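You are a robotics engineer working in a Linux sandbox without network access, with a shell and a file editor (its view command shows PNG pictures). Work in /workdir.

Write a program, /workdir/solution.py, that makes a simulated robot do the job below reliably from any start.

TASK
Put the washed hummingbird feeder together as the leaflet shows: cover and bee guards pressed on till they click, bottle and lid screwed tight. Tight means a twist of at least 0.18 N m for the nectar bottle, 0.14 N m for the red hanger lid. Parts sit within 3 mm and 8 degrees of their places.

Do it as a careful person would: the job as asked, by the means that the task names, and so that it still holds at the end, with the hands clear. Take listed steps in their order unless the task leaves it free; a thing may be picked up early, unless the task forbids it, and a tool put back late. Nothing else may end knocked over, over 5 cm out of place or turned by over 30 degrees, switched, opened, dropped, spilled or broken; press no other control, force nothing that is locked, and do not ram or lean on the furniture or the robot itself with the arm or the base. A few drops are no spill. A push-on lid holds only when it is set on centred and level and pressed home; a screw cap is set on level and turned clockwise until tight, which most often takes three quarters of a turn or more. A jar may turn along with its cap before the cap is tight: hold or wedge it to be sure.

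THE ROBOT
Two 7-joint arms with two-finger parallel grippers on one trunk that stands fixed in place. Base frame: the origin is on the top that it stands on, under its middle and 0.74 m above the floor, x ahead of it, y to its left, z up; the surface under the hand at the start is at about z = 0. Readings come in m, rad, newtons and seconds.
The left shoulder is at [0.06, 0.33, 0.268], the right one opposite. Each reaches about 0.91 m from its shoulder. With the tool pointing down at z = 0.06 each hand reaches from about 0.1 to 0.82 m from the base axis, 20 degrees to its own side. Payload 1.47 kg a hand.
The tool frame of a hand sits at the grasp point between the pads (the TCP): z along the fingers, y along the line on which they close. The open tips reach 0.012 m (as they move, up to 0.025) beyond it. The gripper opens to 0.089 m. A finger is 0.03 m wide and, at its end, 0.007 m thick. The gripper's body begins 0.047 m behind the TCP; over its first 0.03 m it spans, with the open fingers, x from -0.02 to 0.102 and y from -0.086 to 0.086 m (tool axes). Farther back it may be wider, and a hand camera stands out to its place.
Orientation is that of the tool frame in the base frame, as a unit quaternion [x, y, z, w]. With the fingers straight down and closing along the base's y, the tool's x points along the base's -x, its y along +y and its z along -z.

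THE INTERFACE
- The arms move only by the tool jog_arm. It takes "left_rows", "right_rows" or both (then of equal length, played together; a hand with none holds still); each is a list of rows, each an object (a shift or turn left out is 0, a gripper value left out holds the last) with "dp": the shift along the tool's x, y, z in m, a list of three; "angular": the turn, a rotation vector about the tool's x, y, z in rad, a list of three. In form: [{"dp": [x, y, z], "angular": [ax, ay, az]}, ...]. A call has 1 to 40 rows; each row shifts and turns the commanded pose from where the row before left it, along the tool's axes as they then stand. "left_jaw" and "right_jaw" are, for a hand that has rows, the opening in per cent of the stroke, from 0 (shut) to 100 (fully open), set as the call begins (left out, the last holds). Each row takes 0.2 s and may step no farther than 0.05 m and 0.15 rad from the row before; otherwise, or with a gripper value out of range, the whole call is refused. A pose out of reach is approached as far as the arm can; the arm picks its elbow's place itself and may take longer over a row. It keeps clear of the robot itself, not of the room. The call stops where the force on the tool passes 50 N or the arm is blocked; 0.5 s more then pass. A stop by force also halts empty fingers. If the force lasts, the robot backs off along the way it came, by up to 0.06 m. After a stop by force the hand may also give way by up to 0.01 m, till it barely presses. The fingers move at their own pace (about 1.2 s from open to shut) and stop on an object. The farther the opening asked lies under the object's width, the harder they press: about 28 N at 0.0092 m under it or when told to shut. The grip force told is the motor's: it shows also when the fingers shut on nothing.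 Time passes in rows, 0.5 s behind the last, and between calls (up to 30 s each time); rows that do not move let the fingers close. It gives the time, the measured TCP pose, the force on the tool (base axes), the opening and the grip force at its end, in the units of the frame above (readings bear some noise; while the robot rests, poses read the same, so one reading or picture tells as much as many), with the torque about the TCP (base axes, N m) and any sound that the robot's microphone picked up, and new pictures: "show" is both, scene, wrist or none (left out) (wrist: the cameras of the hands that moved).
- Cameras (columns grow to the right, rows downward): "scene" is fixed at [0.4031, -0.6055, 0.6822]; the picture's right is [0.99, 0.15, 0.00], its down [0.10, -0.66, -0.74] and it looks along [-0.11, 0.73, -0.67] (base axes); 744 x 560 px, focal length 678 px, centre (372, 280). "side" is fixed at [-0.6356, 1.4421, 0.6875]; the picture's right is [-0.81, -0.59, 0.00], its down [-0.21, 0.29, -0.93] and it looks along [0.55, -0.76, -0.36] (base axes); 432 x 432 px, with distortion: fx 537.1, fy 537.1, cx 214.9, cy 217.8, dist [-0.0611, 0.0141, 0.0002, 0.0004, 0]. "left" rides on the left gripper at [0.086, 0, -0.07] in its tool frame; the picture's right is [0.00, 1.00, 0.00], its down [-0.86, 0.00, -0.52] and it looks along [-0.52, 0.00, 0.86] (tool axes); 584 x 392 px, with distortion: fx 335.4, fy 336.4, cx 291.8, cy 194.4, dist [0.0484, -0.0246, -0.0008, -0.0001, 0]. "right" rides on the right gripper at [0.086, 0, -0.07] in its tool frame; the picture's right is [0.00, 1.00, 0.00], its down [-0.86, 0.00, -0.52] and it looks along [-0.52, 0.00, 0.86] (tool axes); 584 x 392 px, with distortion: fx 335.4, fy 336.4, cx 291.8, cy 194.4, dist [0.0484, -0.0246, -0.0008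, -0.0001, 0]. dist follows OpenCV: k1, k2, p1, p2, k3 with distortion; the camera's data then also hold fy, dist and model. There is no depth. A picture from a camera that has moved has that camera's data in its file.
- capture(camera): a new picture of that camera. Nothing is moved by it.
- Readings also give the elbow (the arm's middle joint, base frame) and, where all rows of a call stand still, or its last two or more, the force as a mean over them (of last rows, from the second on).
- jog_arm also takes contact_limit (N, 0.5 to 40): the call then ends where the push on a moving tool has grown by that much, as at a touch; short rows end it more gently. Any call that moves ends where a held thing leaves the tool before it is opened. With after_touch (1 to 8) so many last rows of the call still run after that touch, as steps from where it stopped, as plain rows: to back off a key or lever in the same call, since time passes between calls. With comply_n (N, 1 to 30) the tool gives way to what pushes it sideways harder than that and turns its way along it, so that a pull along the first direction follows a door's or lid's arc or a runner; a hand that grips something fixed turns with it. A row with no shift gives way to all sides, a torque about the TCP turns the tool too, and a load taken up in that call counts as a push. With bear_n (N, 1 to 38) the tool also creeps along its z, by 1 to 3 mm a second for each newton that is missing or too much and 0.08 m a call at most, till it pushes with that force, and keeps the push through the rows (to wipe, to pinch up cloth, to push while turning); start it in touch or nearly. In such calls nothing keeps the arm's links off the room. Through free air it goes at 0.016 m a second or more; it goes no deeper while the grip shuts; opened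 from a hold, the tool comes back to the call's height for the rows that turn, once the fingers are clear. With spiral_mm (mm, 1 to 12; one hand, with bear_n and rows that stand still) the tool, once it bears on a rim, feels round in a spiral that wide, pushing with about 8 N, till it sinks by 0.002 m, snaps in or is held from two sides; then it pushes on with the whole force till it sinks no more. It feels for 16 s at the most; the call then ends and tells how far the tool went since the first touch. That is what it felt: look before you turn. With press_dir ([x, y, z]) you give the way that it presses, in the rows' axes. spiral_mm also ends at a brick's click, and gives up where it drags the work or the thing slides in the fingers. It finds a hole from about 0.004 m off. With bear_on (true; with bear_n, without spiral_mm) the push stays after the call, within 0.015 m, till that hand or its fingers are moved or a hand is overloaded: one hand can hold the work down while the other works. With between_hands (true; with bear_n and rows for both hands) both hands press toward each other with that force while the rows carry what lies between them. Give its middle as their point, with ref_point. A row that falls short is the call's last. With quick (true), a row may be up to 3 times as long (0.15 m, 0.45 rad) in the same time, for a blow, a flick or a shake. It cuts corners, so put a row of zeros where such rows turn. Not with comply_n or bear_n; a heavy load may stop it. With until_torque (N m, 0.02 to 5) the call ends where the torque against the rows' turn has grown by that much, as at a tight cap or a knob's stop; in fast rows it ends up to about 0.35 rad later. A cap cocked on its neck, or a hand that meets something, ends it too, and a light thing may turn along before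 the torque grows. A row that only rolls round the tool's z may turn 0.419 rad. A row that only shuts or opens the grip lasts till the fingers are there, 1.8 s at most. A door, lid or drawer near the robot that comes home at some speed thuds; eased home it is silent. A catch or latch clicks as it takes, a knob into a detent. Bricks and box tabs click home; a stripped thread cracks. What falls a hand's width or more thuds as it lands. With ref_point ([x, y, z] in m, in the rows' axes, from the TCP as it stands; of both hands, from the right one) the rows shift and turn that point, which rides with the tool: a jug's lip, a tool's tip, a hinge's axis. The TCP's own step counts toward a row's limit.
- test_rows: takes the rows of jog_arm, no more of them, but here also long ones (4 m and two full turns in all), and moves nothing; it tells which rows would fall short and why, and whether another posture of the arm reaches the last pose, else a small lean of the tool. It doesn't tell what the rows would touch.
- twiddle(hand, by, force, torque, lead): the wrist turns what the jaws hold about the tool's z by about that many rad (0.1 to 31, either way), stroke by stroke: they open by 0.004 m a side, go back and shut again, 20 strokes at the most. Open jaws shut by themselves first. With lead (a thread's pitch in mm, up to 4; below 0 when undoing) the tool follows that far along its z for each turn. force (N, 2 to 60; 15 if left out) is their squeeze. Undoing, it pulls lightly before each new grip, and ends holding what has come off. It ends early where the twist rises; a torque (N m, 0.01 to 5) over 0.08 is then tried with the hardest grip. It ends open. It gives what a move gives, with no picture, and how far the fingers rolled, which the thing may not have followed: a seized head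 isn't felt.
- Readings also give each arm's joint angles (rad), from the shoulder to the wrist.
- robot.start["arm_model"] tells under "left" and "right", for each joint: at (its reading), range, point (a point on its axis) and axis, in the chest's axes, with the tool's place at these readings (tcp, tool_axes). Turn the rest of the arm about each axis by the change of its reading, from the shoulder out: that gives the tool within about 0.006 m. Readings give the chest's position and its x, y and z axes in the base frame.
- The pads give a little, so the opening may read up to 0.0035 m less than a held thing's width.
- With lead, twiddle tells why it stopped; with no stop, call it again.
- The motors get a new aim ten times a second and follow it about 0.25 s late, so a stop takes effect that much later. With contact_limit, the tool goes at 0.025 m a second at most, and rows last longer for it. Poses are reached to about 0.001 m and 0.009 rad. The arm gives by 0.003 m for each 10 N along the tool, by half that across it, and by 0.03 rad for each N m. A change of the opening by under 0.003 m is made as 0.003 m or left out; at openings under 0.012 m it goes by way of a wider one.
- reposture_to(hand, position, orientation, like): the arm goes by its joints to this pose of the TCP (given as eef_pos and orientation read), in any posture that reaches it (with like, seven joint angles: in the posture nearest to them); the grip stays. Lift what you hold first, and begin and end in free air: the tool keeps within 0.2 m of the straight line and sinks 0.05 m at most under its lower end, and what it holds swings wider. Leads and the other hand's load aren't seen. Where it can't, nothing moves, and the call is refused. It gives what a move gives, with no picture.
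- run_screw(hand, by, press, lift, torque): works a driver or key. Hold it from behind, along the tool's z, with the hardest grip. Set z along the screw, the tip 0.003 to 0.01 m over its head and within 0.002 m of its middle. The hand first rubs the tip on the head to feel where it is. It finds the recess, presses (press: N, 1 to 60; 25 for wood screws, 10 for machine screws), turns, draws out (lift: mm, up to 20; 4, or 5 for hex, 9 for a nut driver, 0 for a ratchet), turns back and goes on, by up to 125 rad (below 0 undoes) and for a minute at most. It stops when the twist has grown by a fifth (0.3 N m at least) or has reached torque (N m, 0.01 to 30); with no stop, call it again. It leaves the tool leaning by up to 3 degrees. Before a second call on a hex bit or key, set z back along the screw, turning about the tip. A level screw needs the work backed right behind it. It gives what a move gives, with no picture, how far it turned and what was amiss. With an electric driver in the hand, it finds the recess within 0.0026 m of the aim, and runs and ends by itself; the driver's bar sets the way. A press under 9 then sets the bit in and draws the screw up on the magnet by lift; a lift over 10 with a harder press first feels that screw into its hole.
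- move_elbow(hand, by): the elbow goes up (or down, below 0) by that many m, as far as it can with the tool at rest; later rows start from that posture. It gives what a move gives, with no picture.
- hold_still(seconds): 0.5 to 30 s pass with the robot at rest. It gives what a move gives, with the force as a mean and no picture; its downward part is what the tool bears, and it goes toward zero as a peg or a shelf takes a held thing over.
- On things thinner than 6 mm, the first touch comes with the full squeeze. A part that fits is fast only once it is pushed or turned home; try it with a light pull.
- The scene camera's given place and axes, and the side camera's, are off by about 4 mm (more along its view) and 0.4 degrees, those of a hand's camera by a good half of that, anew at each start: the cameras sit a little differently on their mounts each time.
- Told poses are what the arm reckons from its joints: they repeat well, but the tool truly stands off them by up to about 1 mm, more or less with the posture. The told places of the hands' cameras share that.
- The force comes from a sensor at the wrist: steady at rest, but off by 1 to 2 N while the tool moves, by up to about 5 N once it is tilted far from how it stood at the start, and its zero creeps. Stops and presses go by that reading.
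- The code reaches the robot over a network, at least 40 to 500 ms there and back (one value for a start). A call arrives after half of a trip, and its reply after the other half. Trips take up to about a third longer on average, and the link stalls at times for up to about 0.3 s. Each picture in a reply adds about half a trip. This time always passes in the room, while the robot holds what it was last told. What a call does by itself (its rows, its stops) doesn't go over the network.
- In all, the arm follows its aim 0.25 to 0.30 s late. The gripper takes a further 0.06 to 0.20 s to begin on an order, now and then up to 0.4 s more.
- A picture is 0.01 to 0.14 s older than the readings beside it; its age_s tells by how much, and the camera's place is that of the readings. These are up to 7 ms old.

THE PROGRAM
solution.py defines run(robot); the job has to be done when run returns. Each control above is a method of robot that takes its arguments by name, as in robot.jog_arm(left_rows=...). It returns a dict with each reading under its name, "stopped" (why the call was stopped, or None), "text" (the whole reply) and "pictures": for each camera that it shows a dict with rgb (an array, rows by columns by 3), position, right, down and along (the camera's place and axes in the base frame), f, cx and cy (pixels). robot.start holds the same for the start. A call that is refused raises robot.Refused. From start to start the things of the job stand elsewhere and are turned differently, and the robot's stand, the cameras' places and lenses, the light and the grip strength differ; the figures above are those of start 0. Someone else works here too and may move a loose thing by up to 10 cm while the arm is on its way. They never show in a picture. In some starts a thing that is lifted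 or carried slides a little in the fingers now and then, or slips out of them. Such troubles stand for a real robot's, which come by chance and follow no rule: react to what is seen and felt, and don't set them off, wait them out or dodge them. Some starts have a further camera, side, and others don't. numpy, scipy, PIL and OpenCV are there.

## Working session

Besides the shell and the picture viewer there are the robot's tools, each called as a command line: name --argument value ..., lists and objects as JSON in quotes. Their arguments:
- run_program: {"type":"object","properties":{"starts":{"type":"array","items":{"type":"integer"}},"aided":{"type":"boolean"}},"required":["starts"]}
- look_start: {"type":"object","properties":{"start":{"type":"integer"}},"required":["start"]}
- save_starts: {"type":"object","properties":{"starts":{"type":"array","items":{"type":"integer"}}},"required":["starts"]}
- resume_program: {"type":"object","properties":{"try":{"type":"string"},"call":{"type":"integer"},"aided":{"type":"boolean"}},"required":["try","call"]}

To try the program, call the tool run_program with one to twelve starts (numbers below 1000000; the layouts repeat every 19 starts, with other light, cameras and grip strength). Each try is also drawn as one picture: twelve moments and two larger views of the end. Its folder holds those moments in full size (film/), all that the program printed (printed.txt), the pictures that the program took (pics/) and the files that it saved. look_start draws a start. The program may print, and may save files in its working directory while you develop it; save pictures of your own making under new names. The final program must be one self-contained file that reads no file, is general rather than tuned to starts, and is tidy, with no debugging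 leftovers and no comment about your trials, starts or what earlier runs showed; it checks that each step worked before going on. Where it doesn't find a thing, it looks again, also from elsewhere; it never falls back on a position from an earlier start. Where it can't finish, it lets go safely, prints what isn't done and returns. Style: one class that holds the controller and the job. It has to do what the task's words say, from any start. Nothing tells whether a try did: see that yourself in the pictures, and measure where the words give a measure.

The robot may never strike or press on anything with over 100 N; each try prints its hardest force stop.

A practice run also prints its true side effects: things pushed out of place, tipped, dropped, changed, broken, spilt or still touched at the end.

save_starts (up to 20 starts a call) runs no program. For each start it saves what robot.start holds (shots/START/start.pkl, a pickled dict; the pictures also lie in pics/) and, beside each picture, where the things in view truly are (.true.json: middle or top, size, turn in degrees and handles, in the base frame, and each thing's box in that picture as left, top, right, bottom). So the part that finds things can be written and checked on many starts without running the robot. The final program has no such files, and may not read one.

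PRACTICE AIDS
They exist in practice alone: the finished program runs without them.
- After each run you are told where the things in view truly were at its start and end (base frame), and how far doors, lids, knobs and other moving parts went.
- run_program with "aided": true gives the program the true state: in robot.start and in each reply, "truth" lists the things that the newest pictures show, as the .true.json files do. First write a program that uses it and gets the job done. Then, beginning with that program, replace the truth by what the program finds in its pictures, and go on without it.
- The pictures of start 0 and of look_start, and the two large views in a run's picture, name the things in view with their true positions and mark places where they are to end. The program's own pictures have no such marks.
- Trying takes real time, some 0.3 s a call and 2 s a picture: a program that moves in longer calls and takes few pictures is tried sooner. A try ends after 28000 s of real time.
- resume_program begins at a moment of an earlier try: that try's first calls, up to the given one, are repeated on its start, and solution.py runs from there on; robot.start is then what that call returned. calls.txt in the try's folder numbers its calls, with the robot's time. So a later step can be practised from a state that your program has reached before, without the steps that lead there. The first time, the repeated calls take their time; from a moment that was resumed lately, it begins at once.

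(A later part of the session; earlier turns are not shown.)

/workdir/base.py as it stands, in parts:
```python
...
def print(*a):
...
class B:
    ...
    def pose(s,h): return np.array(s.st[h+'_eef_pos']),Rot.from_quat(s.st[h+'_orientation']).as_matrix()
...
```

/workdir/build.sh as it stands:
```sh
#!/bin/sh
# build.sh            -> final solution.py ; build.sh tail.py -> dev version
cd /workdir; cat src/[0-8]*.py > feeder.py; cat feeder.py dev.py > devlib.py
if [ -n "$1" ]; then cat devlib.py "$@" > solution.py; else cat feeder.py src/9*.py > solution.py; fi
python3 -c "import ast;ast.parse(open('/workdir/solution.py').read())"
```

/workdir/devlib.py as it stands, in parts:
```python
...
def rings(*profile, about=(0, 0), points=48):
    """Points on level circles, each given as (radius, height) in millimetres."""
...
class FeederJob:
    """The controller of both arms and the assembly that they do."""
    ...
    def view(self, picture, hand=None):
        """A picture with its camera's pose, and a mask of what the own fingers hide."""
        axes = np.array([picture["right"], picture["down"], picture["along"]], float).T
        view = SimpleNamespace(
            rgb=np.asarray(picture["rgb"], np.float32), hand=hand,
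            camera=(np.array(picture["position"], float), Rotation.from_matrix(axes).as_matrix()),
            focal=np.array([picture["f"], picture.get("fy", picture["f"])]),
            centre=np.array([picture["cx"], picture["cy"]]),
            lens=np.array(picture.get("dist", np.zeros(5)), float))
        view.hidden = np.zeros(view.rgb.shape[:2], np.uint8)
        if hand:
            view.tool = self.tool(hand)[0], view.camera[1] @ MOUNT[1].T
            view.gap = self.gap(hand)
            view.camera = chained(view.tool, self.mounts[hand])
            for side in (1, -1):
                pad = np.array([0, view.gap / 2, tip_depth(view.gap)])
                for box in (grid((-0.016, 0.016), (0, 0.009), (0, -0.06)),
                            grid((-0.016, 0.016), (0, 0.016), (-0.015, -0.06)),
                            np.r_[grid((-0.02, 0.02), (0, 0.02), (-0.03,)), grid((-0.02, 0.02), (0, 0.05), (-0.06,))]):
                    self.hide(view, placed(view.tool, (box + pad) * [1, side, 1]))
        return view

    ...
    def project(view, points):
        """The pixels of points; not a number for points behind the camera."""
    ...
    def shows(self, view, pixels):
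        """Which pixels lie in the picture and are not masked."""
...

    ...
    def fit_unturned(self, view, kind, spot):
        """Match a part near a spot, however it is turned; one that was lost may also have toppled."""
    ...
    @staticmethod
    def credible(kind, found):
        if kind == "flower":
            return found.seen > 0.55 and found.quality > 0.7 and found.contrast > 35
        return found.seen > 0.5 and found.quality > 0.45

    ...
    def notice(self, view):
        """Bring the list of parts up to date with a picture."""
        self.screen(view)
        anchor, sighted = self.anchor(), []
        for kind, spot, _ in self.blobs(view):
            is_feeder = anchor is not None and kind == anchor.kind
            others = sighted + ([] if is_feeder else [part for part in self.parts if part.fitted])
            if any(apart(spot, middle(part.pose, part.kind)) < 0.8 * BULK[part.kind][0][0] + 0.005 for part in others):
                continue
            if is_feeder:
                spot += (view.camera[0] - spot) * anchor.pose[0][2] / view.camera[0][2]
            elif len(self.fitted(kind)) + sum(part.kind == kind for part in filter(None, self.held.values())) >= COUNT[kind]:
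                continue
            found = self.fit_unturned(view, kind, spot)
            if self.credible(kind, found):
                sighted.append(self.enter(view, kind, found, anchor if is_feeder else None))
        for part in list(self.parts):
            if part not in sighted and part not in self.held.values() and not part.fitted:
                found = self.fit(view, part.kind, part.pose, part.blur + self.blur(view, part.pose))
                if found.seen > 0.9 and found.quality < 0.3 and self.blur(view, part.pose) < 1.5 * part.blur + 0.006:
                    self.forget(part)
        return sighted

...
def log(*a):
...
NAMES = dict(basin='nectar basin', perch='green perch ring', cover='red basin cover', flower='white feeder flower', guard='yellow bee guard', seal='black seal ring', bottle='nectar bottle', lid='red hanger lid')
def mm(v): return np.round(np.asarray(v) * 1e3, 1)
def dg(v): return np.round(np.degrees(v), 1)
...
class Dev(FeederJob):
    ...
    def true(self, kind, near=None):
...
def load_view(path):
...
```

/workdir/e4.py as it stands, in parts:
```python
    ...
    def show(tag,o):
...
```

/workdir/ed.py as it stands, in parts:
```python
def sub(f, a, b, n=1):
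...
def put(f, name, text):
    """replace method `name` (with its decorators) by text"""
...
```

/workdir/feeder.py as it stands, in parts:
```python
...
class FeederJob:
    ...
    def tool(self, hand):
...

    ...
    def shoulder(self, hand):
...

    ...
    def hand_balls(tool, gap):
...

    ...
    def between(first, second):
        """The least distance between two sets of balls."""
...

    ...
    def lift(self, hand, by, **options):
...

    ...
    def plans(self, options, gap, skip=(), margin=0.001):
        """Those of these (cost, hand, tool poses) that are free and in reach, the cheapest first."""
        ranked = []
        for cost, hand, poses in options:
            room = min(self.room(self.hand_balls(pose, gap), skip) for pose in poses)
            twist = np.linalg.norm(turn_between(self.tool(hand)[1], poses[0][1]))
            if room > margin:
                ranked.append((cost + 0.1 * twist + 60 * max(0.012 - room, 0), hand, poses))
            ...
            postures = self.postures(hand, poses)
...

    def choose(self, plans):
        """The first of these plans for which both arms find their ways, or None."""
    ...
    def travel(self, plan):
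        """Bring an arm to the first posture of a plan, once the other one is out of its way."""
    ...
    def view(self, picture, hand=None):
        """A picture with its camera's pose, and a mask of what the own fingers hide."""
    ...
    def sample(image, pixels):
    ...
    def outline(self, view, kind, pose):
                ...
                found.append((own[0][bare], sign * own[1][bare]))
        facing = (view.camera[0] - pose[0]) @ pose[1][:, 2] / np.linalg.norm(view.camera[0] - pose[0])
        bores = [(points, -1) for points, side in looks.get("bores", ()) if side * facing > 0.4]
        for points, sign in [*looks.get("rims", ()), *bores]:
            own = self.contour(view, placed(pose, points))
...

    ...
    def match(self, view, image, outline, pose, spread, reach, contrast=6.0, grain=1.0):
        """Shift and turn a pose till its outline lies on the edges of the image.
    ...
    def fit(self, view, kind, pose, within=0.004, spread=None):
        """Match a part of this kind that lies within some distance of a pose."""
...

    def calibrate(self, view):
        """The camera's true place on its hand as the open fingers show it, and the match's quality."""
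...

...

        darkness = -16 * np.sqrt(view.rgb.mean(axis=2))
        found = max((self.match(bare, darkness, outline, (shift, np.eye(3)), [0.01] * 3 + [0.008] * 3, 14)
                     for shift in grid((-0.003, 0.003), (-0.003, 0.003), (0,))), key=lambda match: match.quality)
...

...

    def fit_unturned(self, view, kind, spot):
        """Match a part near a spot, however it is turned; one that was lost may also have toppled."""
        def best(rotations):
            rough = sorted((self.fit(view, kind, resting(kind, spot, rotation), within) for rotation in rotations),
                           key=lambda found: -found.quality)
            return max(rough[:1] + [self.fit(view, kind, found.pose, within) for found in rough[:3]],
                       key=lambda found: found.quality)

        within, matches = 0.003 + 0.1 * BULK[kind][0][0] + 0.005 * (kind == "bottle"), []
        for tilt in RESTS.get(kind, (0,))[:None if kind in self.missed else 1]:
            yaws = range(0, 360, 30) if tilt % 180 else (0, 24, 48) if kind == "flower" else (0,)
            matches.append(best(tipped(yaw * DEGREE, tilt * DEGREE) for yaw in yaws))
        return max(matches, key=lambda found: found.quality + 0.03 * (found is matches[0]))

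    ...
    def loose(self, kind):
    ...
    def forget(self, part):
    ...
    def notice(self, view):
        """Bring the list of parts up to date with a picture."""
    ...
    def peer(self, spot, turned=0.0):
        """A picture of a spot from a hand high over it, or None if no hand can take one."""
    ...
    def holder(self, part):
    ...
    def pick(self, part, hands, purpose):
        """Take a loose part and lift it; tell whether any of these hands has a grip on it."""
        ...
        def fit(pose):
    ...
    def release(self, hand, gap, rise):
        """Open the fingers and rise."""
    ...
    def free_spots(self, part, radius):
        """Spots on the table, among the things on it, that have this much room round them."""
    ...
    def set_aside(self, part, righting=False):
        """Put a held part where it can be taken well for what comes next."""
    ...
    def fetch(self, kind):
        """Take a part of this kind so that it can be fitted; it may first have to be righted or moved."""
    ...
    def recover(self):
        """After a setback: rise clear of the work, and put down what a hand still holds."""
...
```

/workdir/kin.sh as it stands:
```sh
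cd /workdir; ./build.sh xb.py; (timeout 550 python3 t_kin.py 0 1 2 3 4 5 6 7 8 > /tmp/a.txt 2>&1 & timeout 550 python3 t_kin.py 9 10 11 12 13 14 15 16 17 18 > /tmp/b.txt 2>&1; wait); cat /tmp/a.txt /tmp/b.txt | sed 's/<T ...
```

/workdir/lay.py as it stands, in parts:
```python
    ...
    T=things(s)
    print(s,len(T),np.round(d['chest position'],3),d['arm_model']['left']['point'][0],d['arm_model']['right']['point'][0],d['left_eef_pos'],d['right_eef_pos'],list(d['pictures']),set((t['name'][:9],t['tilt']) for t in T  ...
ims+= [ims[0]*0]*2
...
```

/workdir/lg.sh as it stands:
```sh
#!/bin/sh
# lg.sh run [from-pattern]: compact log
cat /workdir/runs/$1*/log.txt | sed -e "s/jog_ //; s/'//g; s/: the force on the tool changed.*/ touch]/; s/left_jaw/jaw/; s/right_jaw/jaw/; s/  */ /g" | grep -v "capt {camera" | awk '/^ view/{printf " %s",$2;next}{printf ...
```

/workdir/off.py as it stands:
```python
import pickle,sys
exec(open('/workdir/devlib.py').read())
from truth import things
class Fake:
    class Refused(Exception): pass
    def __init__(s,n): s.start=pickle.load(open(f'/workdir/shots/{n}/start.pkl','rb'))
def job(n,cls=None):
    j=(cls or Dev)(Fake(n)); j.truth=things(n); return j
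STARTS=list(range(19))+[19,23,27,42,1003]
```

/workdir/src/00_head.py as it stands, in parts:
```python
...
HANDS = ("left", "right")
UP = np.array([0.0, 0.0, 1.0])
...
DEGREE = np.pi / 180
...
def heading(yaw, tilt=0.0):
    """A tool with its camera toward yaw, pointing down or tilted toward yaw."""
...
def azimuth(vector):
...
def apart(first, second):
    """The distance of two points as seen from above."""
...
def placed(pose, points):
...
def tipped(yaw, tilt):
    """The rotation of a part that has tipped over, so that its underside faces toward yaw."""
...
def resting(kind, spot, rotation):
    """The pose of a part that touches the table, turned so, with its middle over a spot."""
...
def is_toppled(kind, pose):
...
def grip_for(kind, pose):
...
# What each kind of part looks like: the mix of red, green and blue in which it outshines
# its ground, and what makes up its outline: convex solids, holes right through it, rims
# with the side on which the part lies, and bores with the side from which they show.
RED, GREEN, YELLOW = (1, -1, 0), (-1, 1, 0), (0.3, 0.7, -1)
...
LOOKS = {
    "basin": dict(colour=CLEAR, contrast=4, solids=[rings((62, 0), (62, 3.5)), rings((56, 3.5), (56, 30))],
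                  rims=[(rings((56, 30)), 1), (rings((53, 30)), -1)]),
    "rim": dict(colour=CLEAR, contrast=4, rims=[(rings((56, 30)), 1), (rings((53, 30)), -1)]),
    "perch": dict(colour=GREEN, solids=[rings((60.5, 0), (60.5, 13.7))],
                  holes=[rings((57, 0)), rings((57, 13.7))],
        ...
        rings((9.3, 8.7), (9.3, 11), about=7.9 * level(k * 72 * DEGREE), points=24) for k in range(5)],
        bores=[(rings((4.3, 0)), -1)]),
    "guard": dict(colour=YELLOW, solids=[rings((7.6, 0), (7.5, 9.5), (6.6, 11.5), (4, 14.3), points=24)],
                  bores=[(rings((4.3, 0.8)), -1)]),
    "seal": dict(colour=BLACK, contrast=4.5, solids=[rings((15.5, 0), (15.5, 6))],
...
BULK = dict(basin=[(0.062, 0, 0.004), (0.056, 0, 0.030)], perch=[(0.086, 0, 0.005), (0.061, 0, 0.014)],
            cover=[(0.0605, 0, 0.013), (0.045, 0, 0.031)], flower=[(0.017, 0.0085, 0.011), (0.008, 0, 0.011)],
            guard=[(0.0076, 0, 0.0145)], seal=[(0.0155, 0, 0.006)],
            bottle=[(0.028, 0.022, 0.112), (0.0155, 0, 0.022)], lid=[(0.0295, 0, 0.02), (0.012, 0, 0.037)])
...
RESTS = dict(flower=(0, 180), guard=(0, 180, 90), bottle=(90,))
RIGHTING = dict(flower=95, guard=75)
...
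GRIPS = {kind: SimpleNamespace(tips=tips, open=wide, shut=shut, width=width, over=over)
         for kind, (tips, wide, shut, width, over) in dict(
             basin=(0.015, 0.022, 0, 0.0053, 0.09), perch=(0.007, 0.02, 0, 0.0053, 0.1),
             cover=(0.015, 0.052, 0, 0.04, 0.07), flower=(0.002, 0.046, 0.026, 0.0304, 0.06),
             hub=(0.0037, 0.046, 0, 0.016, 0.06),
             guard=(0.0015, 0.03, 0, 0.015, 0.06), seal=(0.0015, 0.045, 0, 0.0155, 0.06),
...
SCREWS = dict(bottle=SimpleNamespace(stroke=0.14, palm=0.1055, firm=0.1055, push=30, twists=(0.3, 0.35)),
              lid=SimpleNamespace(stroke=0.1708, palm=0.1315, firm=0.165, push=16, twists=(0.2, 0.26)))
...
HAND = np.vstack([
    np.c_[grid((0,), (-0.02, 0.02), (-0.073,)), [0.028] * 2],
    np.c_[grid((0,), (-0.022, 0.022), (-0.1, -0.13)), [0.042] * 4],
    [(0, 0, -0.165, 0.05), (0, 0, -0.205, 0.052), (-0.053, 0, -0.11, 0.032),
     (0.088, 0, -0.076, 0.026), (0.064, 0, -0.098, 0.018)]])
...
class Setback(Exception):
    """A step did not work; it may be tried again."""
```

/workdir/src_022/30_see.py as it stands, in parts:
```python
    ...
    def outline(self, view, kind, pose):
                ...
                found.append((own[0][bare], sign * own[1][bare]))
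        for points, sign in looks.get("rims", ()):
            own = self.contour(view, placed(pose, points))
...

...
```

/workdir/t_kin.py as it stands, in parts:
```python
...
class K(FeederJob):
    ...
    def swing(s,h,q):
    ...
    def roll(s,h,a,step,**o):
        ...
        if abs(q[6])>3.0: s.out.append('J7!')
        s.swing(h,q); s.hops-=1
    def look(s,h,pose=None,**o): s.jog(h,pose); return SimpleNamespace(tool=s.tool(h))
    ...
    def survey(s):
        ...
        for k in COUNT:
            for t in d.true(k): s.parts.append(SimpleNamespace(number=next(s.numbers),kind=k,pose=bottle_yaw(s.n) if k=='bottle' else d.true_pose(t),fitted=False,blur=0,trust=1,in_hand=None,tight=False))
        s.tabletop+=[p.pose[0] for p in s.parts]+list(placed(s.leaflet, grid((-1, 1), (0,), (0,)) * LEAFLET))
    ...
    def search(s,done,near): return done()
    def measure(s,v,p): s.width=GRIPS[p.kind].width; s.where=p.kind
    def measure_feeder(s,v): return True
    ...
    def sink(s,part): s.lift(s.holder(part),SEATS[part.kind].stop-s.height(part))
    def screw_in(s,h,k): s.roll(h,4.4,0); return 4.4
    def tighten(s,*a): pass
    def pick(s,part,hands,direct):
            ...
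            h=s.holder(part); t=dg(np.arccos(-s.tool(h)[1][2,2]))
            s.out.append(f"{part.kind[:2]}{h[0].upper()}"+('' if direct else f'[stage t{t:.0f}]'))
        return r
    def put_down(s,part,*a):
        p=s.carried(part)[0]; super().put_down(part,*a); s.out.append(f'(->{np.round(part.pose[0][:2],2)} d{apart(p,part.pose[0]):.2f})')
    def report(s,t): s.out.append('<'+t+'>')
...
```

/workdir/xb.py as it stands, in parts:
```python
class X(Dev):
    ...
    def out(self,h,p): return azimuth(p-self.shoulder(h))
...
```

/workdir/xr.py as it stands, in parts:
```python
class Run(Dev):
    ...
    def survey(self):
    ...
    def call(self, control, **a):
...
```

```bash
cd /workdir && W=330 ./lg.sh 022_start18 | grep -B5 -A14 "v078" | sed -E 's/ T\[[^]]*\]//' | cut -c1-300
```

```text
226 t494 repo r [ 281.4 -366.9 361.3] yaw-8 z[14.7 -1.7] F[0.1, 0.5, 0.6] gap88.8/0.1 q[-0.18 -1.1 -0. 2.51 0.01 1.48 -0.03] 
227 t496 repo r [ 177.8 -580.7 340.3] yaw-63 z[ 3.5 -6.5] F[0.4, 0.4, 0.4] gap88.8/0.0 q[-1.1 -0.8 -0.02 2.41 -0.01 1.41 -0.01] 
228 t498 repo r [-104.9 -615.4 299.8] yaw-119 z[0.2 0.1] F[0.2, 0.4, 0.5] gap88.8/0.0 q[-2.03 -0.51 -0.06 2.31 -0.03 1.34 0. ] 
229 t502 repo l [270.3 -50.2 150.8] yaw-9 z[-11.8 -26.8] F[0.0, 0.3, -0.4] gap88.8/0.1 q[ 0.92 -0.12 -0.01 2.51 0.83 0.65 0.07] 
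230 t505 repo l [ 87. -237.9 88.9] yaw-120 z[-20.5 -35. ] F[-0.1, -0.2, -0.3] gap88.8/0.0 q[ 1.41 0.35 0.05 2.16 1.67 0.42 -2.17] 
231 t507 l [ 87.5 -237.8 89.2] yaw-120 z[-20.5 -35. ] F[0.1, 0.0, -0.4] gap88.8/0.1  v078
 measure guard [ 84.3 -245.3 0. ] r[0. 0. 0.] true-own [-0.3 0.3 0. ] yaw -125.0 tilt 0
232 t510 {jaw: 33.75} l [ 97.4 -238.7 94.4] yaw-118 z[-19. -36.2] F[7.5, 4.1, 6.7] gap31.7/3.9 
233 t512 l [ 78.5 -237.7 51.7] yaw-121 z[-21.3 -34.1] F[-0.2, 2.9, 1.0] gap30.7/0.0  v079
234 t513 l [ 80.8 -238.6 50.5] yaw-121 z[-21. -34.2] F[-1.4, 2.1, 0.0] gap30.7/0.1 ["left hand out of reach, approached as far as the arm can: row 1 (row 1: the arm would meet the robots body; short by 0.007 m and 0.017 rad)"]
235 t514 l [ 89.1 -239.9 45.6] yaw-120 z[-20.3 -35.1] F[-0.7, 2.3, 0.6] gap30.7/0.1 
236 t515 l [ 88.5 -239.2 43.8] yaw-120 z[-20. -35.4] F[0.3, 2.7, 1.5] gap30.7/0.0 
237 t517 {contact_limit: 6} l [ 87.2 -239.9 29.1] yaw-120 z[-20.4 -35.2] F[-0.3, 0.1, -0.2] gap30.5/0.1 
238 t519 {jaw: 0.0} l [ 87.2 -239.9 29.1] yaw-120 z[-20.2 -34.8] F[-0.4, 0.2, -0.1] gap14.9/28.0 
239 t520 l [ 87.2 -239.9 29.1] yaw-120 z[-20.2 -34.8] F[-0.5, 0.2, -0.2] gap14.9/27.7  v080
240 t521 l [ 87.2 -240.1 31.7] yaw-120 z[-20.1 -34.9] F[-0.4, 0.2, -0.3] gap14.9/27.8 ["left hand out of reach, approached as far as the arm can: row 1 (row 1: the arm would meet the robots body; short by 0.008 m and 0.0 rad)"] v081
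 inhand guard steady 0.76
 hold guard [ 84.3 -245.5 2.6] r[-0.1 -0. 0.1] true-own [-0.3 0.5 -0.6] yaw -125.0 tilt 0
241 t524 repo l [ 282.6 -193.8 88.8] yaw-120 z[-20.2 -34.8] F[0.0, 0.1, -0.5] gap14.9/27.8 q[ 0.96 0.41 0.04 2.06 1.26 0.7 -2.14] 
242 t526 l [ 282.5 -194.1 88.8] yaw-120 z[-20. -34.9] F[-0.2, 0.3, -0.3] gap14.9/27.7  v082
```

```bash
cd /workdir && cat > /tmp/p3.py <<'E'
from ed import *
sub('20_move','''            room = min(self.room(self.hand_balls(pose, gap), skip) for pose in poses)
''','''            hands = [self.hand_balls(pose, gap) for pose in poses]
            room = min(min(self.room(balls, skip), self.between(balls[-len(HAND):], self.stand) - 0.015)
                       for balls in hands)
''')
s=open('t_kin.py').read()
s=s.replace("in_hand=None,tight=False))","in_hand=None,tight=False,awkward=False))\n        if os.environ.get('TOP'):\n            rng=np.random.default_rng(s.n)\n            for p in s.parts:\n                if p.kind in RIGHTING and rng.random()<.6: p.pose=resting(p.kind,p.pose[0],tipped(rng.uniform(0,6.28),rng.choice(RESTS[p.kind][1:])*DEGREE))")
s=s.replace("def measure(s,v,p): s.width=GRIPS[p.kind].width","def forget(s,p): pass\n    def measure(s,v,p): s.width=grip_for(p.kind,p.pose).width")
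s=s.replace("def screw_in(s,h,k): s.roll(h,4.4,0); return 4.4","def screw_in(s,h,k): s.roll(h,4.4,0); s.roll(h,-4.4,0); s.lift(h,SCREWS[k.kind].palm-s.tool(h)[0][2])")
s=s.replace("s.swing(h,q); s.hops-=1","s.swing(h,q); s.hops-=1; return 'x'")
s=s.replace("""('' if direct else f'[stage t{t:.0f}]')""","""('' if direct=='fit' else f'[{direct[0]}{t:.0f}]')""")
s=s.replace("""s.out.append(f'(->{np.round(part.pose[0][:2],2)} d{apart(p,part.pose[0]):.2f})')""","""s.out.append(f'>{dg(np.arccos(part.pose[1][2,2].clip(-1,1))):.0f}' if part.kind in RIGHTING else '>')""")
open('t_kin.py','w').write(s)
E
python3 /tmp/p3.py && sh kin.sh | cut -c1-230
```

```text
0 6s hops54 (0.005, 'other', 'guard') peL coL flL flL flL flL guL guR guR guR seR boR liR OK
1 6s hops60 (0.019, 'leaf', 'flower') baL > peL coR flL flL flL flL guL guL guL guL seL boR liL OK
2 7s hops65 (0.024, 'other', 'lid') peL coL flL flL flL flL guL guL guL guR[m0] >0 guL seL boR[m0] > boL liL OK
3 5s hops57 (0.023, 'leaf', 'guard') peL coL flL flL flL flL guL guL guL guL seL boL liL OK
4 10s hops75 (0.017, 'leaf', 'guard') baR > peL coR[m33] > coR flR flL flL flL guL[m12] >0 guL guL guL guL seL boR liL[m33] > liL OK
5 6s hops57 (0.012, 'leaf', 'flower') peL coL flL flL flR flL guL guL guL guL seL boL[m0] > boL liL OK
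6 10s hops67 (0.016, 'leaf', 'flower') peL coL flL flL flL flR guL guL guL[m12] >0 guL guL[m45] >0 guL seR[m22] > seR boR[m0] > boR liR OK
7 5s hops61 (0.018, 'stand', 'bottle') peR coR flL flL flL flL guL guL guR guR seR boR liR OK
8 6s hops55 (0.007, 'other', 'flower') peL coL flR[m0] >0 flL flL flL flL guL guL guL guL seL boR[m0] > boL liL OK
9 9s hops71 (0.012, 'leaf', 'guard') peL coR flR flR flR flR guL guR guL guL[m22] >0 guL seR boR[m0] > boR liL OK
10 6s hops68 (0.033, 'leaf', 'flower') baL > peL coR flR flL flL flL guL guL guL guL seL boR liR OK
11 9s hops73 (0.014, 'leaf', 'guard') peL[m0] > peR coR flR flL[m0] >0 flR flL[m0] >0 flR flL[m0] >0 flR guR guR guR guR seR boR liR OK
12 10s hops84 (0.008, 'stand', 'guard') baL > peL coL flL flL flL flL guL guL guR[m0] >0 guL guL seL[m55] > seL boL[m0] > boL liL OK
13 10s hops73 (-0.003, 'other', 'flower') peL coL flL flR flR flR guR guL guL[m33] >0 guL guL[m33] >0 guL seL[m22] > seL boR liR OK
14 21s hops66 (0.007, 'other', 'flower') peL coL flL flL flL flR[m55] >0 flL guL guL guL guL seR[m12] > seR boL liL OK
15 8s hops68 (0.0, 'leaf', '') peL[m22] > peL coL flL flL flL flR[m22] >0 flR guR guR guL guL seL boR liR OK
16 5s hops56 (0.025, 'other', 'seal') baL > peL coR[m0] > coL flL flL flL flL guL guL guL guL seL boL liL OK
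17 5s hops53 (0.014, 'leaf', 'flower') peL coL flL flL flL flL guL guL guL guR seR boR liL OK
18 8s hops66 (0.005, 'stand', 'guard') baL > peL coL flL flL flL flL guL guL guL[m55] >0 guL guR seR boR liR OK
```

```bash
cd /workdir && TOP=1 sh kin.sh | sed -E 's/peL|peR|coL|coR//; s/ se[LR].*(OK|FAIL)/ \1/' | cut -c1-330
```

```text
0 9s hops88 (0.002, 'other', 'guard')  coL flL[r55] >0 flL flL[r55] >0 flL flL flL guL[m0] >90 guR[r55] >0 guR[r55] >90 guR[r55] >0 guR guR guR guR OK
1 9s hops88 (0.013, 'leaf', 'flower') baL >  coR flL flL[r55] >0 flL flL[r55] >0 flL flL[r55] >0 flL guL guL guL[r55] >90 guL[r55] >0 guL guL[r55] >90 guL[r55] >0 guL OK
2 9s hops91 (0.011, 'leaf', 'guard')  coL flL[r55] >0 flL flL flL[r55] >0 flL flL guL guL[m0] >90 guL[r55] >0 guL guR[r55] >0 guL guL[r55] >90 guL[r55] >0 guL OK
3 10s hops98 (0.011, 'other', 'flower')  coL flR[r55] >0 flL flL flL[r55] >0 flL flL[r55] >0 flL guL[r55] >90 guL[r55] >90 guL[r55] >0 guL guL[r55] >90 guL[r55] >0 guL guL[r55] >0 guL guL OK
4 14s hops113 (0.018, 'other', 'flower') baR >  coR[m33] > coR flR[r55] >0 flL flL flL[r55] >0 flL flR[r55] >0 flR guL[r55] >90 guL[r55] >0 guL guL guL guL[r55] >0 guL OK
5 10s hops89 (0.016, 'other', 'guard')  coL flL flL[r55] >0 flL flR[r55] >0 flR flL guL[r55] >90 guL[r55] >0 guL guL guR[r55] >90 guR[r55] >0 guR guL OK
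6 13s hops93 (0.015, 'leaf', 'flower')  coL flR[r55] >0 flR flR flL flL[r55] >0 flL guL[r55] >90 guL[r55] >0 guL guL guL[r55] >0 guL guL[r55] >90 guL[r55] >0 guL OK
7 9s hops83 (0.016, 'stand', 'flower')  coR flL[r55] >0 flL flL flL flL guL[r55] >90 guR[r55] >0 guR guR[m0] >90 guR[r55] >0 guR guR guR[r55] >0 guR OK
8 11s hops99 (0.007, 'other', 'flower')  coL flR[m0] >0 flL[r55] >0 flL flL flL[r55] >0 flL flL[r55] >0 flL guL[m0] >90 guL[r55] >0 guL[r55] >0 guL guL guL[r55] >90 guL[r55] >0 guL guL[m0] >90 guL[r55] >0 guL OK
9 11s hops84 (0.012, 'leaf', 'guard')  coR flR flR flR flR[r55] >0 flR guL guR guL guL[m22] >90 guR[r55] >0 guR OK
10 9s hops95 (0.015, 'leaf', 'guard') baL >  coR flR[r55] >0 flR flL[r55] >0 flL flL flL[r55] >0 flL guL guL[m0] >90 guL[r55] >0 guL guL[r55] >90 guL[r55] >0 guL guL OK
11 10s hops91 (0.011, 'leaf', 'guard') [m0] > peR coR flR flL[r55] >0 flR flL[m0] >0 flR flL[r55] >0 flR guR guR guR[r55] >0 guR guR[m0] >90 guR[r55] >0 guR OK
12 14s hops118 (0.008, 'stand', 'guard') baL >  coL flL[r55] >0 flL[r55] >0 flL flL flL[r55] >0 flL flL guL[r55] >90 guL[r55] >90 guL[r55] >0 guL guL[r55] >0 guL guL[r55] >0 guL guL[r55] >90 guL[r55] >0 guL OK
13 12s hops88 (-0.003, 'other', 'flower')  coL flL flR flR[r55] >0 flR flR guR guL[m0] >90 guL[r55] >0 guL guL[r55] >90 guL[r55] >0 guL guL[m33] >0 guL OK
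14 20s hops97 (0.007, 'other', 'flower')  coL flL flL flR[r55] >0 flR flR[m55] >0 flL guL guL[r55] >90 guL[r55] >0 guL guL[m0] >90 guL[r55] >0 guL guL[m0] >90 guR[r55] >0 guR OK
15 12s hops93 (0.0, 'leaf', '') [m22] > peL coL flL[r55] >0 flR flL flL flR[r55] >0 flR guR guR[r55] >90 guL guL[r55] >0 guL guL OK
16 9s hops98 (0.011, 'leaf', 'flower') baL >  coR[m0] > coL flL[r55] >0 flL flL[r55] >0 flL[r55] >0 flL flL flL guL guL guL[r55] >90 guL[r55] >0 guL guL[r55] >90 guL[r55] >0 guL OK
17 8s hops88 (0.015, 'leaf', 'guard')  coL flL[r55] >0 flL flL[r55] >0 flL flL[r55] >0 flL flL guL guL guL[r55] >90 guL[r55] >0 guL guR[r55] >0 guR OK
18 11s hops96 (0.005, 'stand', 'guard') baL >  coL flL[r55] >0 flL flL[r55] >0 flL flL flL[r55] >0 flL guL[r55] >90 guL[r55] >0 guL guL guL[m55] >0 guL guR[r55] >90 guR[r55] >0 guR OK
```

```bash
cd /workdir && ./build.sh xr.py && cat > t11.py <<'E'
from devlib import *
import glob,re
from collections import defaultdict
j=FeederJob.__new__(FeederJob); j.missed={'flower':0,'guard':0}
R=defaultdict(list)
rng=np.random.default_rng(0)
for run in sorted(glob.glob(sys.argv[1])):
    for f in sorted(glob.glob(run+'/v*.pkl')):
        d=pickle.load(open(f,'rb'))
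        if not d['truth'] or not d['hand']: continue
        v=None
        for k in('flower','guard'):
            for t in d['truth']:
                if t['name']!=NAMES[k] or t['foot_top_z'][0]>0.002: continue
                c=np.array(t['centre']); dist=np.linalg.norm(c-d['camera'][0])
                if t['tilt']<10 and rng.random()>float(sys.argv[2]): continue
                v=v or load_view(f[:-4])
                if not j.shows(v,j.project(v,c+rings((20,0),points=6))).all(): continue
                qs=[]
                for tilt in RESTS[k]:
                    old=RESTS[k]; RESTS[k]=(tilt,); m=j.fit_unturned(v,k,c*[1,1,0]+rng.normal(0,.001,3)*[1,1,0]); RESTS[k]=old; qs.append(round(float(m.quality),2))
                i=int(np.argmin([abs(t['tilt']-r) for r in RESTS[k]]))
                marg=qs[i]+.03*(i==0)-max(q+.03*(n==0) for n,q in enumerate(qs) if n!=i)
                R[k,RESTS[k][i],'near' if dist<.2 else 'far'].append((round(marg,2),qs,round(float(dist),2),f[5:-4]))
for key,rows in sorted(R.items()):
    rows.sort(); print(key,len(rows),'wrong',sum(r[0]<0 for r in rows),'median',rows[len(rows)//2][:2]); 
    for r in rows[:3]: print('    ',r)
E
time python3 t11.py 'runs/02[12]_start*' 0.06
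```

```text
('flower', 0, 'far') 27 wrong 0 median (0.32, [1.0, 0.71])
     (0.03, [1.0, 1.0], 0.45, '021_start10/v050')
     (0.08, [1.0, 0.95], 0.46, '021_start10/v048')
     (0.11, [0.49, 0.41], 0.26, '021_start10/v040')
('flower', 0, 'near') 14 wrong 0 median (0.48, [0.91, 0.46])
     (0.11, [0.42, 0.34], 0.14, '021_start10/v052')
     (0.2, [0.52, 0.35], 0.17, '021_start10/v049')
     (0.22, [0.52, 0.33], 0.17, '021_start10/v051')
('flower', 180, 'far') 8 wrong 2 median (0.21, [0.42, 0.66])
     (-0.08, [1.0, 0.95], 0.47, '021_start5/v055')
     (-0.03, [1.0, 1.0], 0.46, '021_start15/v057')
     (0.19, [0.53, 0.75], 0.26, '021_start5/v048')
('flower', 180, 'near') 21 wrong 0 median (0.31, [0.42, 0.76])
     (0.11, [0.4, 0.54], 0.18, '021_start15/v035')
     (0.19, [0.39, 0.61], 0.15, '021_start5/v060')
     (0.22, [0.38, 0.63], 0.15, '021_start5/v063')
('guard', 0, 'far') 42 wrong 4 median (0.03, [1.0, 0.65, 1.0])
     (-0.19, [0.64, 0.29, 0.86], 0.32, '021_start5/v048')
     (-0.12, [0.85, 0.35, 1.0], 0.52, '021_start15/v007')
     (-0.07, [0.8, 0.38, 0.9], 0.46, '021_start9/v267')
('guard', 0, 'near') 11 wrong 1 median (0.17, [0.9, 0.51, 0.76])
     (-0.03, [0.61, 0.38, 0.67], 0.15, '021_start6/v038')
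     (0.11, [1.0, 0.61, 0.92], 0.2, '022_start11/v045')
     (0.14, [0.94, 0.56, 0.83], 0.17, '022_start15/v078')
('guard', 180, 'far') 3 wrong 3 median (-0.05, [0.95, 0.93, 0.9])
     (-0.23, [1.0, 0.8, 1.0], 0.46, '022_start10/v083')
     (-0.05, [0.95, 0.93, 0.9], 0.46, '021_start10/v090')
     (-0.03, [1.0, 1.0, 1.0], 0.46, '022_start10/v089')
('guard', 180, 'near') 2 wrong 1 median (0.03, [0.88, 1.0, 0.97])
     (-0.03, [0.91, 0.94, 0.97], 0.18, '022_start10/v084')
     (0.03, [0.88, 1.0, 0.97], 0.17, '022_start10/v090')
real	0m20.713s
user	0m19.390s
sys	0m0.662s
```

```bash
cd /workdir && cat > /tmp/p4.py <<'E'
from ed import *
sub('00_head','''        bores=[(rings((4.3, 0)), -1)]),''','''        bores=[(4.8, 11, 1), (4.3, 0, -1)]),''')
sub('00_head','''bores=[(rings((4.3, 0.8)), -1)]),''','''bores=[(1.4, 14.3, 1), (4.3, 0.5, -1)]),''')
sub('00_head','''# its ground, and what makes up its outline: convex solids, holes right through it, rims
# with the side on which the part lies, and bores with the side from which they show.''','''# its ground, and what makes up its outline: convex solids, holes right through it, and rims
# with the side on which the part lies. Bores (radius, height, side) tell which way up it is.''')
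sub('30_see','''        facing = (view.camera[0] - pose[0]) @ pose[1][:, 2] / np.linalg.norm(view.camera[0] - pose[0])
        bores = [(points, -1) for points, side in looks.get("bores", ()) if side * facing > 0.4]
        for points, sign in [*looks.get("rims", ()), *bores]:''','''        for points, sign in looks.get("rims", ()):''')
sub('30_see','''    def calibrate(self, view):''','''    def darkness(self, view, kind, pose):
        """How much darker than its rim the bore is that a part in this pose shows; 0 if it shows none."""
        toward = (view.camera[0] - pose[0]) @ pose[1][:, 2] / np.linalg.norm(view.camera[0] - pose[0])
        for radius, height, side in LOOKS[kind].get("bores", ()):
            if side * toward > 0.3:
                points = placed(pose, rings((0.55 * radius, height), (radius + 1.7, height), points=12))
                bore, rim = np.split(self.sample(view.rgb[..., 1], self.project(view, points)) + 1, 2)
                return max(1 - bore.mean() / rim.mean(), -0.2)
        return 0.0

    def calibrate(self, view):''')
sub('30_see','''        darkness = -16 * np.sqrt(view.rgb.mean(axis=2))
        found = max((self.match(bare, darkness,''','''        black = -16 * np.sqrt(view.rgb.mean(axis=2))
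        found = max((self.match(bare, black,''')
put('40_find','fit_unturned','''    def fit_unturned(self, view, kind, spot):
        """Match a part near a spot, however it is turned; one that was lost may also have toppled."""
        def merit(found):
            return found.quality + 0.6 * self.darkness(view, kind, found.pose) - 0.05 * is_toppled(kind, found.pose)

        within, matches = 0.003 + 0.1 * BULK[kind][0][0] + 0.005 * (kind == "bottle"), []
        for tilt in RESTS.get(kind, (0,))[:None if kind in self.missed else 1]:
            yaws = range(0, 360, 30) if tilt % 180 else (0, 24, 48) if kind == "flower" else (0,)
            poses = [resting(kind, spot, tipped(yaw * DEGREE, tilt * DEGREE)) for yaw in yaws]
            rough = sorted((self.fit(view, kind, pose, within) for pose in poses), key=merit)
            matches += rough[-1:] + [self.fit(view, kind, found.pose, within) for found in rough[-3:]]
        return max(matches, key=merit)
''')
s=open('t11.py').read()
s=s.replace("qs.append(round(float(m.quality),2))","qs.append(round(float(m.quality+.6*j.darkness(v,k,m.pose)),2))").replace(".03*",".05*")
open('t11.py','w').write(s)
E
python3 /tmp/p4.py; ./build.sh xr.py; python3 t11.py 'runs/02[12]_start*' 0.15
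```

```text
('flower', 0, 'far') 69 wrong 1 median (0.41, [1.35, 0.99])
     (-0.16, [0.17, 0.38], 0.26, '022_start15/v029')
     (0.03, [1.49, 1.51], 0.45, '021_start10/v050')
     (0.05, [1.59, 1.59], 0.46, '022_start12/v005')
('flower', 0, 'near') 40 wrong 0 median (0.89, [1.45, 0.61])
     (0.35, [0.86, 0.56], 0.14, '021_start10/v052')
     (0.39, [0.93, 0.59], 0.17, '021_start10/v051')
     (0.57, [0.95, 0.43], 0.17, '021_start10/v049')
('flower', 180, 'far') 8 wrong 0 median (0.68, [0.46, 1.19])
     (0.0, [1.48, 1.53], 0.46, '021_start15/v057')
     (0.04, [1.33, 1.42], 0.47, '021_start5/v055')
     (0.5, [0.53, 1.08], 0.24, '021_start15/v044')
('flower', 180, 'near') 21 wrong 0 median (0.69, [0.72, 1.46])
     (0.36, [0.29, 0.7], 0.18, '021_start15/v035')
     (0.56, [0.67, 1.28], 0.15, '021_start15/v059')
     (0.62, [0.52, 1.19], 0.15, '021_start5/v063')
('guard', 0, 'far') 98 wrong 0 median (0.29, [1.26, 0.98, 1.02])
     (0.1, [1.03, 0.58, 0.98], 0.38, '022_start13/v040')
     (0.1, [1.04, 0.7, 0.99], 0.32, '021_start12/v039')
     (0.1, [1.08, 0.73, 1.03], 0.35, '022_start12/v052')
('guard', 0, 'near') 23 wrong 0 median (0.59, [1.51, 0.97, 0.86])
     (0.31, [1.12, 0.7, 0.86], 0.19, '022_start6/v036')
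     (0.37, [1.14, 0.54, 0.82], 0.16, '022_start6/v037')
     (0.39, [1.28, 0.77, 0.94], 0.17, '021_start2/v063')
('guard', 180, 'far') 3 wrong 1 median (0.03, [1.31, 1.39, 0.9])
     (-0.07, [1.51, 1.49, 1.0], 0.46, '022_start10/v083')
     (0.03, [1.31, 1.39, 0.9], 0.46, '021_start10/v090')
     (0.09, [1.36, 1.5, 1.0], 0.46, '022_start10/v089')
('guard', 180, 'near') 2 wrong 0 median (0.23, [1.29, 1.57, 1.04])
     (0.17, [1.35, 1.57, 1.02], 0.18, '022_start10/v084')
     (0.23, [1.29, 1.57, 1.04], 0.17, '022_start10/v090')
```

```bash
cd /workdir && python3 - <<'E'
from ed import *
sub('30_see','return max(1 - bore.mean() / rim.mean(), -0.2)','return max(1 - np.percentile(bore, 70) / np.percentile(rim, 20), -0.2)')
put('40_find','credible','''    def credible(self, view, kind, found):
        """Whether a match is good enough to be taken for a part."""
        if kind == "flower":
            return found.seen > 0.55 and found.quality > 0.7 and found.contrast > 35
        if kind == "guard":
            pixels = self.project(view, placed(found.pose, rings((5.5, 7), points=12)))
            red, green, blue = (np.median(self.sample(view.rgb[..., channel], pixels)) for channel in range(3))
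            if min(red, green) < 1.5 * blue or green < 0.55 * red:
                return False
        return found.seen > 0.5 and found.quality > 0.45
''')
sub('40_find','self.credible(kind, found)','self.credible(view, kind, found)')
E
./build.sh xr.py; python3 t11.py 'runs/02[12]_start*' 0.1 | grep -v "^    "; cat > t12.py <<'E'
from devlib import *
import glob
j=FeederJob.__new__(FeederJob); j.missed={}
rows=[]; rng=np.random.default_rng(0)
for f in sorted(glob.glob('runs/02[12]_start*/v*.pkl'))[::5]:
    d=pickle.load(open(f,'rb')); v=None
    for t in d['truth'] or []:
        if t['name']!=NAMES['guard'] or t['foot_top_z'][0]>0.002: continue
        v=v or load_view(f[:-4]); c=np.array(t['centre'])
        if not j.shows(v,j.project(v,c+rings((12,0),points=6))).all(): continue
        m=j.fit_unturned(v,'guard',c*[1,1,0])
        if m.quality<.6: continue
        px=j.project(v,placed(m.pose,rings((5.5,7),points=12))); r,g,b=(np.median(j.sample(v.rgb[...,k],px)) for k in range(3))
        rows.append((round(min(r,g)/(b+1),2),round(g/r,2),int(r),int(g),int(b),f[5:-4]))
print(len(rows)); print(sorted(rows)[:6]); print(sorted(rows,key=lambda r:r[1])[:4])
E
python3 t12.py | sed 's/np.float32//g'
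```

```text
('flower', 0, 'far') 32 wrong 0 median (0.57, [1.28, 0.76])
('flower', 0, 'near') 34 wrong 0 median (1.01, [1.35, 0.39])
('flower', 180, 'far') 8 wrong 0 median (0.78, [0.41, 1.24])
('flower', 180, 'near') 21 wrong 0 median (0.95, [0.25, 1.25])
('guard', 0, 'far') 76 wrong 5 median (0.31, [1.21, 0.88, 0.95])
('guard', 0, 'near') 22 wrong 0 median (0.79, [1.33, 0.59, 0.59])
('guard', 180, 'far') 3 wrong 0 median (0.24, [0.95, 1.24, 0.9])
('guard', 180, 'near') 2 wrong 0 median (0.68, [0.82, 1.55, 0.87])
444
[((1.21), (1.01), 121, 122, 99, '022_start15/v001'), ((1.67), (0.91), 227, 206, 123, '022_start10/v091'), ((1.7), (0.8), 150, 120, 69, '022_start13/v003'), ((1.74), (0.8), 175, 140, 79, '022_start5/v001'), ((1.81), (0.84), 183, 153, 83, '022_start16/v008'), ((1.95), (0.77), 156, 120, 60, '022_start16/v008')]
[((14.13), (0.63), 92, 57, 3, '021_start12/v071'), ((7.85), (0.66), 166, 110, 13, '021_start12/v051'), ((8.86), (0.67), 124, 84, 8, '022_start15/v036'), ((11.06), (0.67), 83, 56, 4, '022_start16/v083')]
```

```bash
cd /workdir && python3 - <<'E'
from ed import *
sub('40_find','min(red, green) < 1.5 * blue or green < 0.55 * red','min(red, green) < 1.35 * blue or green < 0.5 * red')
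E
cat > xt.py <<'E'
exec(open('/dev/null').read()) if False else None
class Top(Run):
    force55 = False; near = None
    def grasps(self, kind, pose, purpose):
        return [g for g in FeederJob.grasps(kind, pose, purpose) if not self.force55 or g[0] > 1.05]
    def find(self, kind):
        if self.near is None: return super().find(kind)
        close = lambda: [p for p in self.loose(kind) if apart(p.pose[0], self.near) < 0.07]
        if not close(): self.notice(self.peer(self.near))
        if not close(): self.notice(self.peer(self.near, 1.0))
        if not close(): raise Setback('lost')
        return min(close(), key=lambda p: apart(p.pose[0], self.near))
    def put_down(self, part, *a):
        super().put_down(part, *a); self.near = part.pose[0] * [1, 1, 0]; self.state(part.kind, 'PUT')
    def state(self, kind, tag):
        self.call('capture', camera='scene'); T = self.true(kind, self.near)
        log('>>', tag, kind, *([mm(T[0]['centre']), 'tilt', T[0]['tilt'], 'd', mm(apart(T[0]['centre'], self.near))] if T else []))
    def topple(self, kind, lean):
        self.near = None; self.force55 = True
        for part in sorted(self.loose(kind), key=lambda p: np.random.rand()):
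            if self.pick(part, HANDS, 'move'): break
        self.force55 = False; hand = self.holder(part)
        spots = sorted(self.free_spots(part, 0.08), key=lambda s: abs(apart(s, self.shoulder(hand)) - 0.4) + .3 * apart(s, part.pose[0]))
        for s in spots[:30]:
            plan = self.choose(self.plans([(0, hand, [(s + .065 * UP, heading(azimuth(s - self.shoulder(hand)) + a, -lean * DEGREE))]) for a in (0, .5, -.5)], .046))
            if plan: break
        self.travel(plan); self.release(hand, .046, .06); self.forget(part); self.near = s; self.state(kind, 'DROP')
def run(robot):
    j = Top(robot); j.truth = robot.start.get('truth'); np.random.seed(int(robot.start['left_eef_pos'][0] * 1e4))
    j.survey(); j.find('basin').fitted = True
    for kind, lean in (('flower', 55), ('guard', 40), ('flower', 55), ('guard', 55), ('flower', 50), ('guard', 20)):
        try:
            j.topple(kind, lean)
            for k in range(3):
                try:
                    part = j.fetch(kind); log('>> FETCHED'); j.set_aside(part); break
                except Setback as e: log('## setback', e); j.recover()
        except Exception: log(traceback.format_exc()); j.force55 = False
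E
sed -i 1d xt.py; cat xr.py | sed '/^def run/,$d' > /tmp/xr_head.py; ./build.sh /tmp/xr_head.py xt.py
```

```text
(no output)
```

run_program --starts '[3,17,5]' --aided true

```text
start 3: the program ran to its end; ended at 569 s after 306 calls; force stops 0; side effects: none; picture: runs/023_start3/film.png
truly, at the start (base frame, m): nectar basin middle [0.431, 0.287, 0.015], turned 86.0 degrees; green perch ring middle [0.27, 0.513, 0.006], turned 36.0 degrees; white feeder flower middle [0.519, 0.517, 0.006], turned 127.0 degrees; white feeder flower middle [0.48, 0.172, 0.006], turned -147.0 degrees; white feeder flower middle [0.451, 0.582, 0.006], turned -87.0 degrees; white feeder flower middle [0.319, 0.258, 0.006], turned 36.0 degrees; black seal ring middle [0.181, -0.021, 0.003], turned 117.0 degrees; red basin cover middle [0.34, 0.058, 0.016], turned -169.0 degrees; yellow bee guard middle [0.573, 0.359, 0.007], turned -121.0 degrees; yellow bee guard middle [0.418, 0.428, 0.007], turned 22.0 degrees; yellow bee guard middle [0.229, 0.174, 0.007], turned 148.0 degrees; yellow bee guard middle [0.187, -0.165, 0.007], turned -117.0 degrees; nectar bottle middle [0.522, 0.018, 0.028], turned -108.0 degrees; red hanger lid middle [0.358, -0.137, 0.018], turned -118.0 degrees; leaflet middle [0.723, 0.318, 0.133], turned -88.0 degrees
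truly, at the end (base frame, m): nectar basin middle [0.431, 0.287, 0.015], turned 86.0 degrees; green perch ring middle [0.27, 0.513, 0.006], turned 36.0 degrees; white feeder flower middle [0.28, -0.04, 0.006], turned 106.0 degrees; white feeder flower middle [0.48, 0.172, 0.006], turned -147.0 degrees; white feeder flower middle [0.48, 0.559, 0.006], turned 172.0 degrees; white feeder flower middle [0.319, 0.258, 0.006], turned 36.0 degrees; black seal ring middle [0.181, -0.021, 0.003], turned 117.0 degrees; red basin cover middle [0.34, 0.058, 0.016], turned -169.0 degrees; yellow bee guard middle [0.433, 0.474, 0.007], turned -87.0 degrees; yellow bee guard middle [0.5, 0.479, 0.007], turned 133.0 degrees; yellow bee guard middle [0.229, 0.174, 0.007], turned 148.0 degrees; yellow bee guard middle [0.26, -0.236, 0.007], turned 96.0 degrees; nectar bottle middle [0.522, 0.018, 0.028], turned -108.0 degrees; red hanger lid middle [0.358, -0.137, 0.018], turned -118.0 degrees

start 17: the program ran to its end; ended at 621 s after 318 calls; force stops 0; side effects: none; picture: runs/023_start17/film.png
truly, at the start (base frame, m): nectar basin middle [0.227, 0.031, 0.015], turned -168.0 degrees; green perch ring middle [0.262, 0.259, 0.006], turned -6.0 degrees; white feeder flower middle [0.548, 0.277, 0.006], turned 155.0 degrees; white feeder flower middle [0.393, 0.343, 0.006], turned -56.0 degrees; white feeder flower middle [0.455, 0.249, 0.006], turned 97.0 degrees; white feeder flower middle [0.364, 0.129, 0.006], turned 0.0 degrees; black seal ring middle [0.393, -0.397, 0.003], turned -85.0 degrees; red basin cover middle [0.194, -0.176, 0.016], turned -110.0 degrees; yellow bee guard middle [0.441, 0.062, 0.007], turned -115.0 degrees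; yellow bee guard middle [0.342, 0.008, 0.007], turned -111.0 degrees; yellow bee guard middle [0.544, 0.179, 0.007], turned 90.0 degrees; yellow bee guard middle [0.562, -0.112, 0.007], turned 149.0 degrees; nectar bottle middle [0.493, -0.26, 0.028], turned -29.0 degrees; red hanger lid middle [0.278, -0.336, 0.018], turned -21.0 degrees; leaflet middle [0.709, 0.094, 0.133], turned -85.0 degrees
truly, at the end (base frame, m): nectar basin middle [0.227, 0.031, 0.015], turned -168.0 degrees; green perch ring middle [0.262, 0.259, 0.006], turned -6.0 degrees; white feeder flower middle [0.38, -0.101, 0.006], turned 46.0 degrees; white feeder flower middle [0.393, 0.343, 0.006], turned -56.0 degrees; white feeder flower middle [0.455, 0.249, 0.006], turned 97.0 degrees; white feeder flower middle [0.42, 0.14, 0.006], turned 19.0 degrees; black seal ring middle [0.393, -0.397, 0.003], turned -85.0 degrees; red basin cover middle [0.194, -0.176, 0.016], turned -110.0 degrees; yellow bee guard middle [0.224, -0.173, 0.019], turned 33.0 degrees; yellow bee guard middle [0.342, 0.008, 0.007], turned -111.0 degrees; yellow bee guard middle [0.501, -0.019, 0.007], turned 36.0 degrees; yellow bee guard middle [0.566, -0.113, 0.007], turned 172.0 degrees; nectar bottle middle [0.493, -0.26, 0.028], turned -29.0 degrees; red hanger lid middle [0.278, -0.336, 0.018], turned -21.0 degrees; leaflet middle [0.709, 0.094, 0.133], turned -85.0 degrees

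start 5: the program ran to its end; ended at 340 s after 175 calls; force stops 0; side effects: hf flower3 is still touched; picture: runs/023_start5/film.png
truly, at the start (base frame, m): nectar basin middle [0.344, 0.062, 0.015], turned 15.0 degrees; green perch ring middle [0.291, 0.26, 0.006], turned -78.0 degrees; white feeder flower middle [0.435, 0.485, 0.006], turned 21.0 degrees; white feeder flower middle [0.476, -0.05, 0.006], turned 33.0 degrees; white feeder flower middle [0.565, 0.153, 0.006], turned 150.0 degrees; white feeder flower middle [0.562, -0.126, 0.006], turned 32.0 degrees; black seal ring middle [0.235, -0.192, 0.003], turned 6.0 degrees; red basin cover middle [0.376, -0.101, 0.016], turned -89.0 degrees; yellow bee guard middle [0.377, -0.235, 0.007], turned -51.0 degrees; yellow bee guard middle [0.492, 0.207, 0.007], turned 87.0 degrees; yellow bee guard middle [0.273, -0.332, 0.007], turned -17.0 degrees; yellow bee guard middle [0.465, -0.001, 0.007], turned -160.0 degrees; nectar bottle middle [0.064, -0.145, 0.028], turned 75.0 degrees; red hanger lid middle [0.443, -0.229, 0.018], turned -32.0 degrees; leaflet middle [0.712, 0.108, 0.133], turned -92.0 degrees
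truly, at the end (base frame, m): nectar basin middle [0.344, 0.062, 0.015], turned 15.0 degrees; green perch ring middle [0.291, 0.26, 0.006], turned -78.0 degrees; white feeder flower middle [0.459, 0.46, 0.006], turned -87.0 degrees; white feeder flower middle [0.499, -0.28, 0.006], turned -179.0 degrees; white feeder flower middle [0.565, 0.153, 0.006], turned 150.0 degrees; white feeder flower middle [0.464, 0.0, 0.065], turned -18.0 degrees; black seal ring middle [0.235, -0.192, 0.003], turned 6.0 degrees; red basin cover middle [0.376, -0.101, 0.016], turned -89.0 degrees; yellow bee guard middle [0.377, -0.235, 0.007], turned -51.0 degrees; yellow bee guard middle [0.544, 0.216, 0.008], turned 168.0 degrees; yellow bee guard middle [0.273, -0.332, 0.007], turned -17.0 degrees; yellow bee guard middle [0.465, -0.001, 0.007], turned -160.0 degrees; nectar bottle middle [0.064, -0.145, 0.028], turned 75.0 degrees; red hanger lid middle [0.443, -0.229, 0.018], turned -32.0 degrees; leaflet middle [0.712, 0.108, 0.133], turned -92.0 degrees
```

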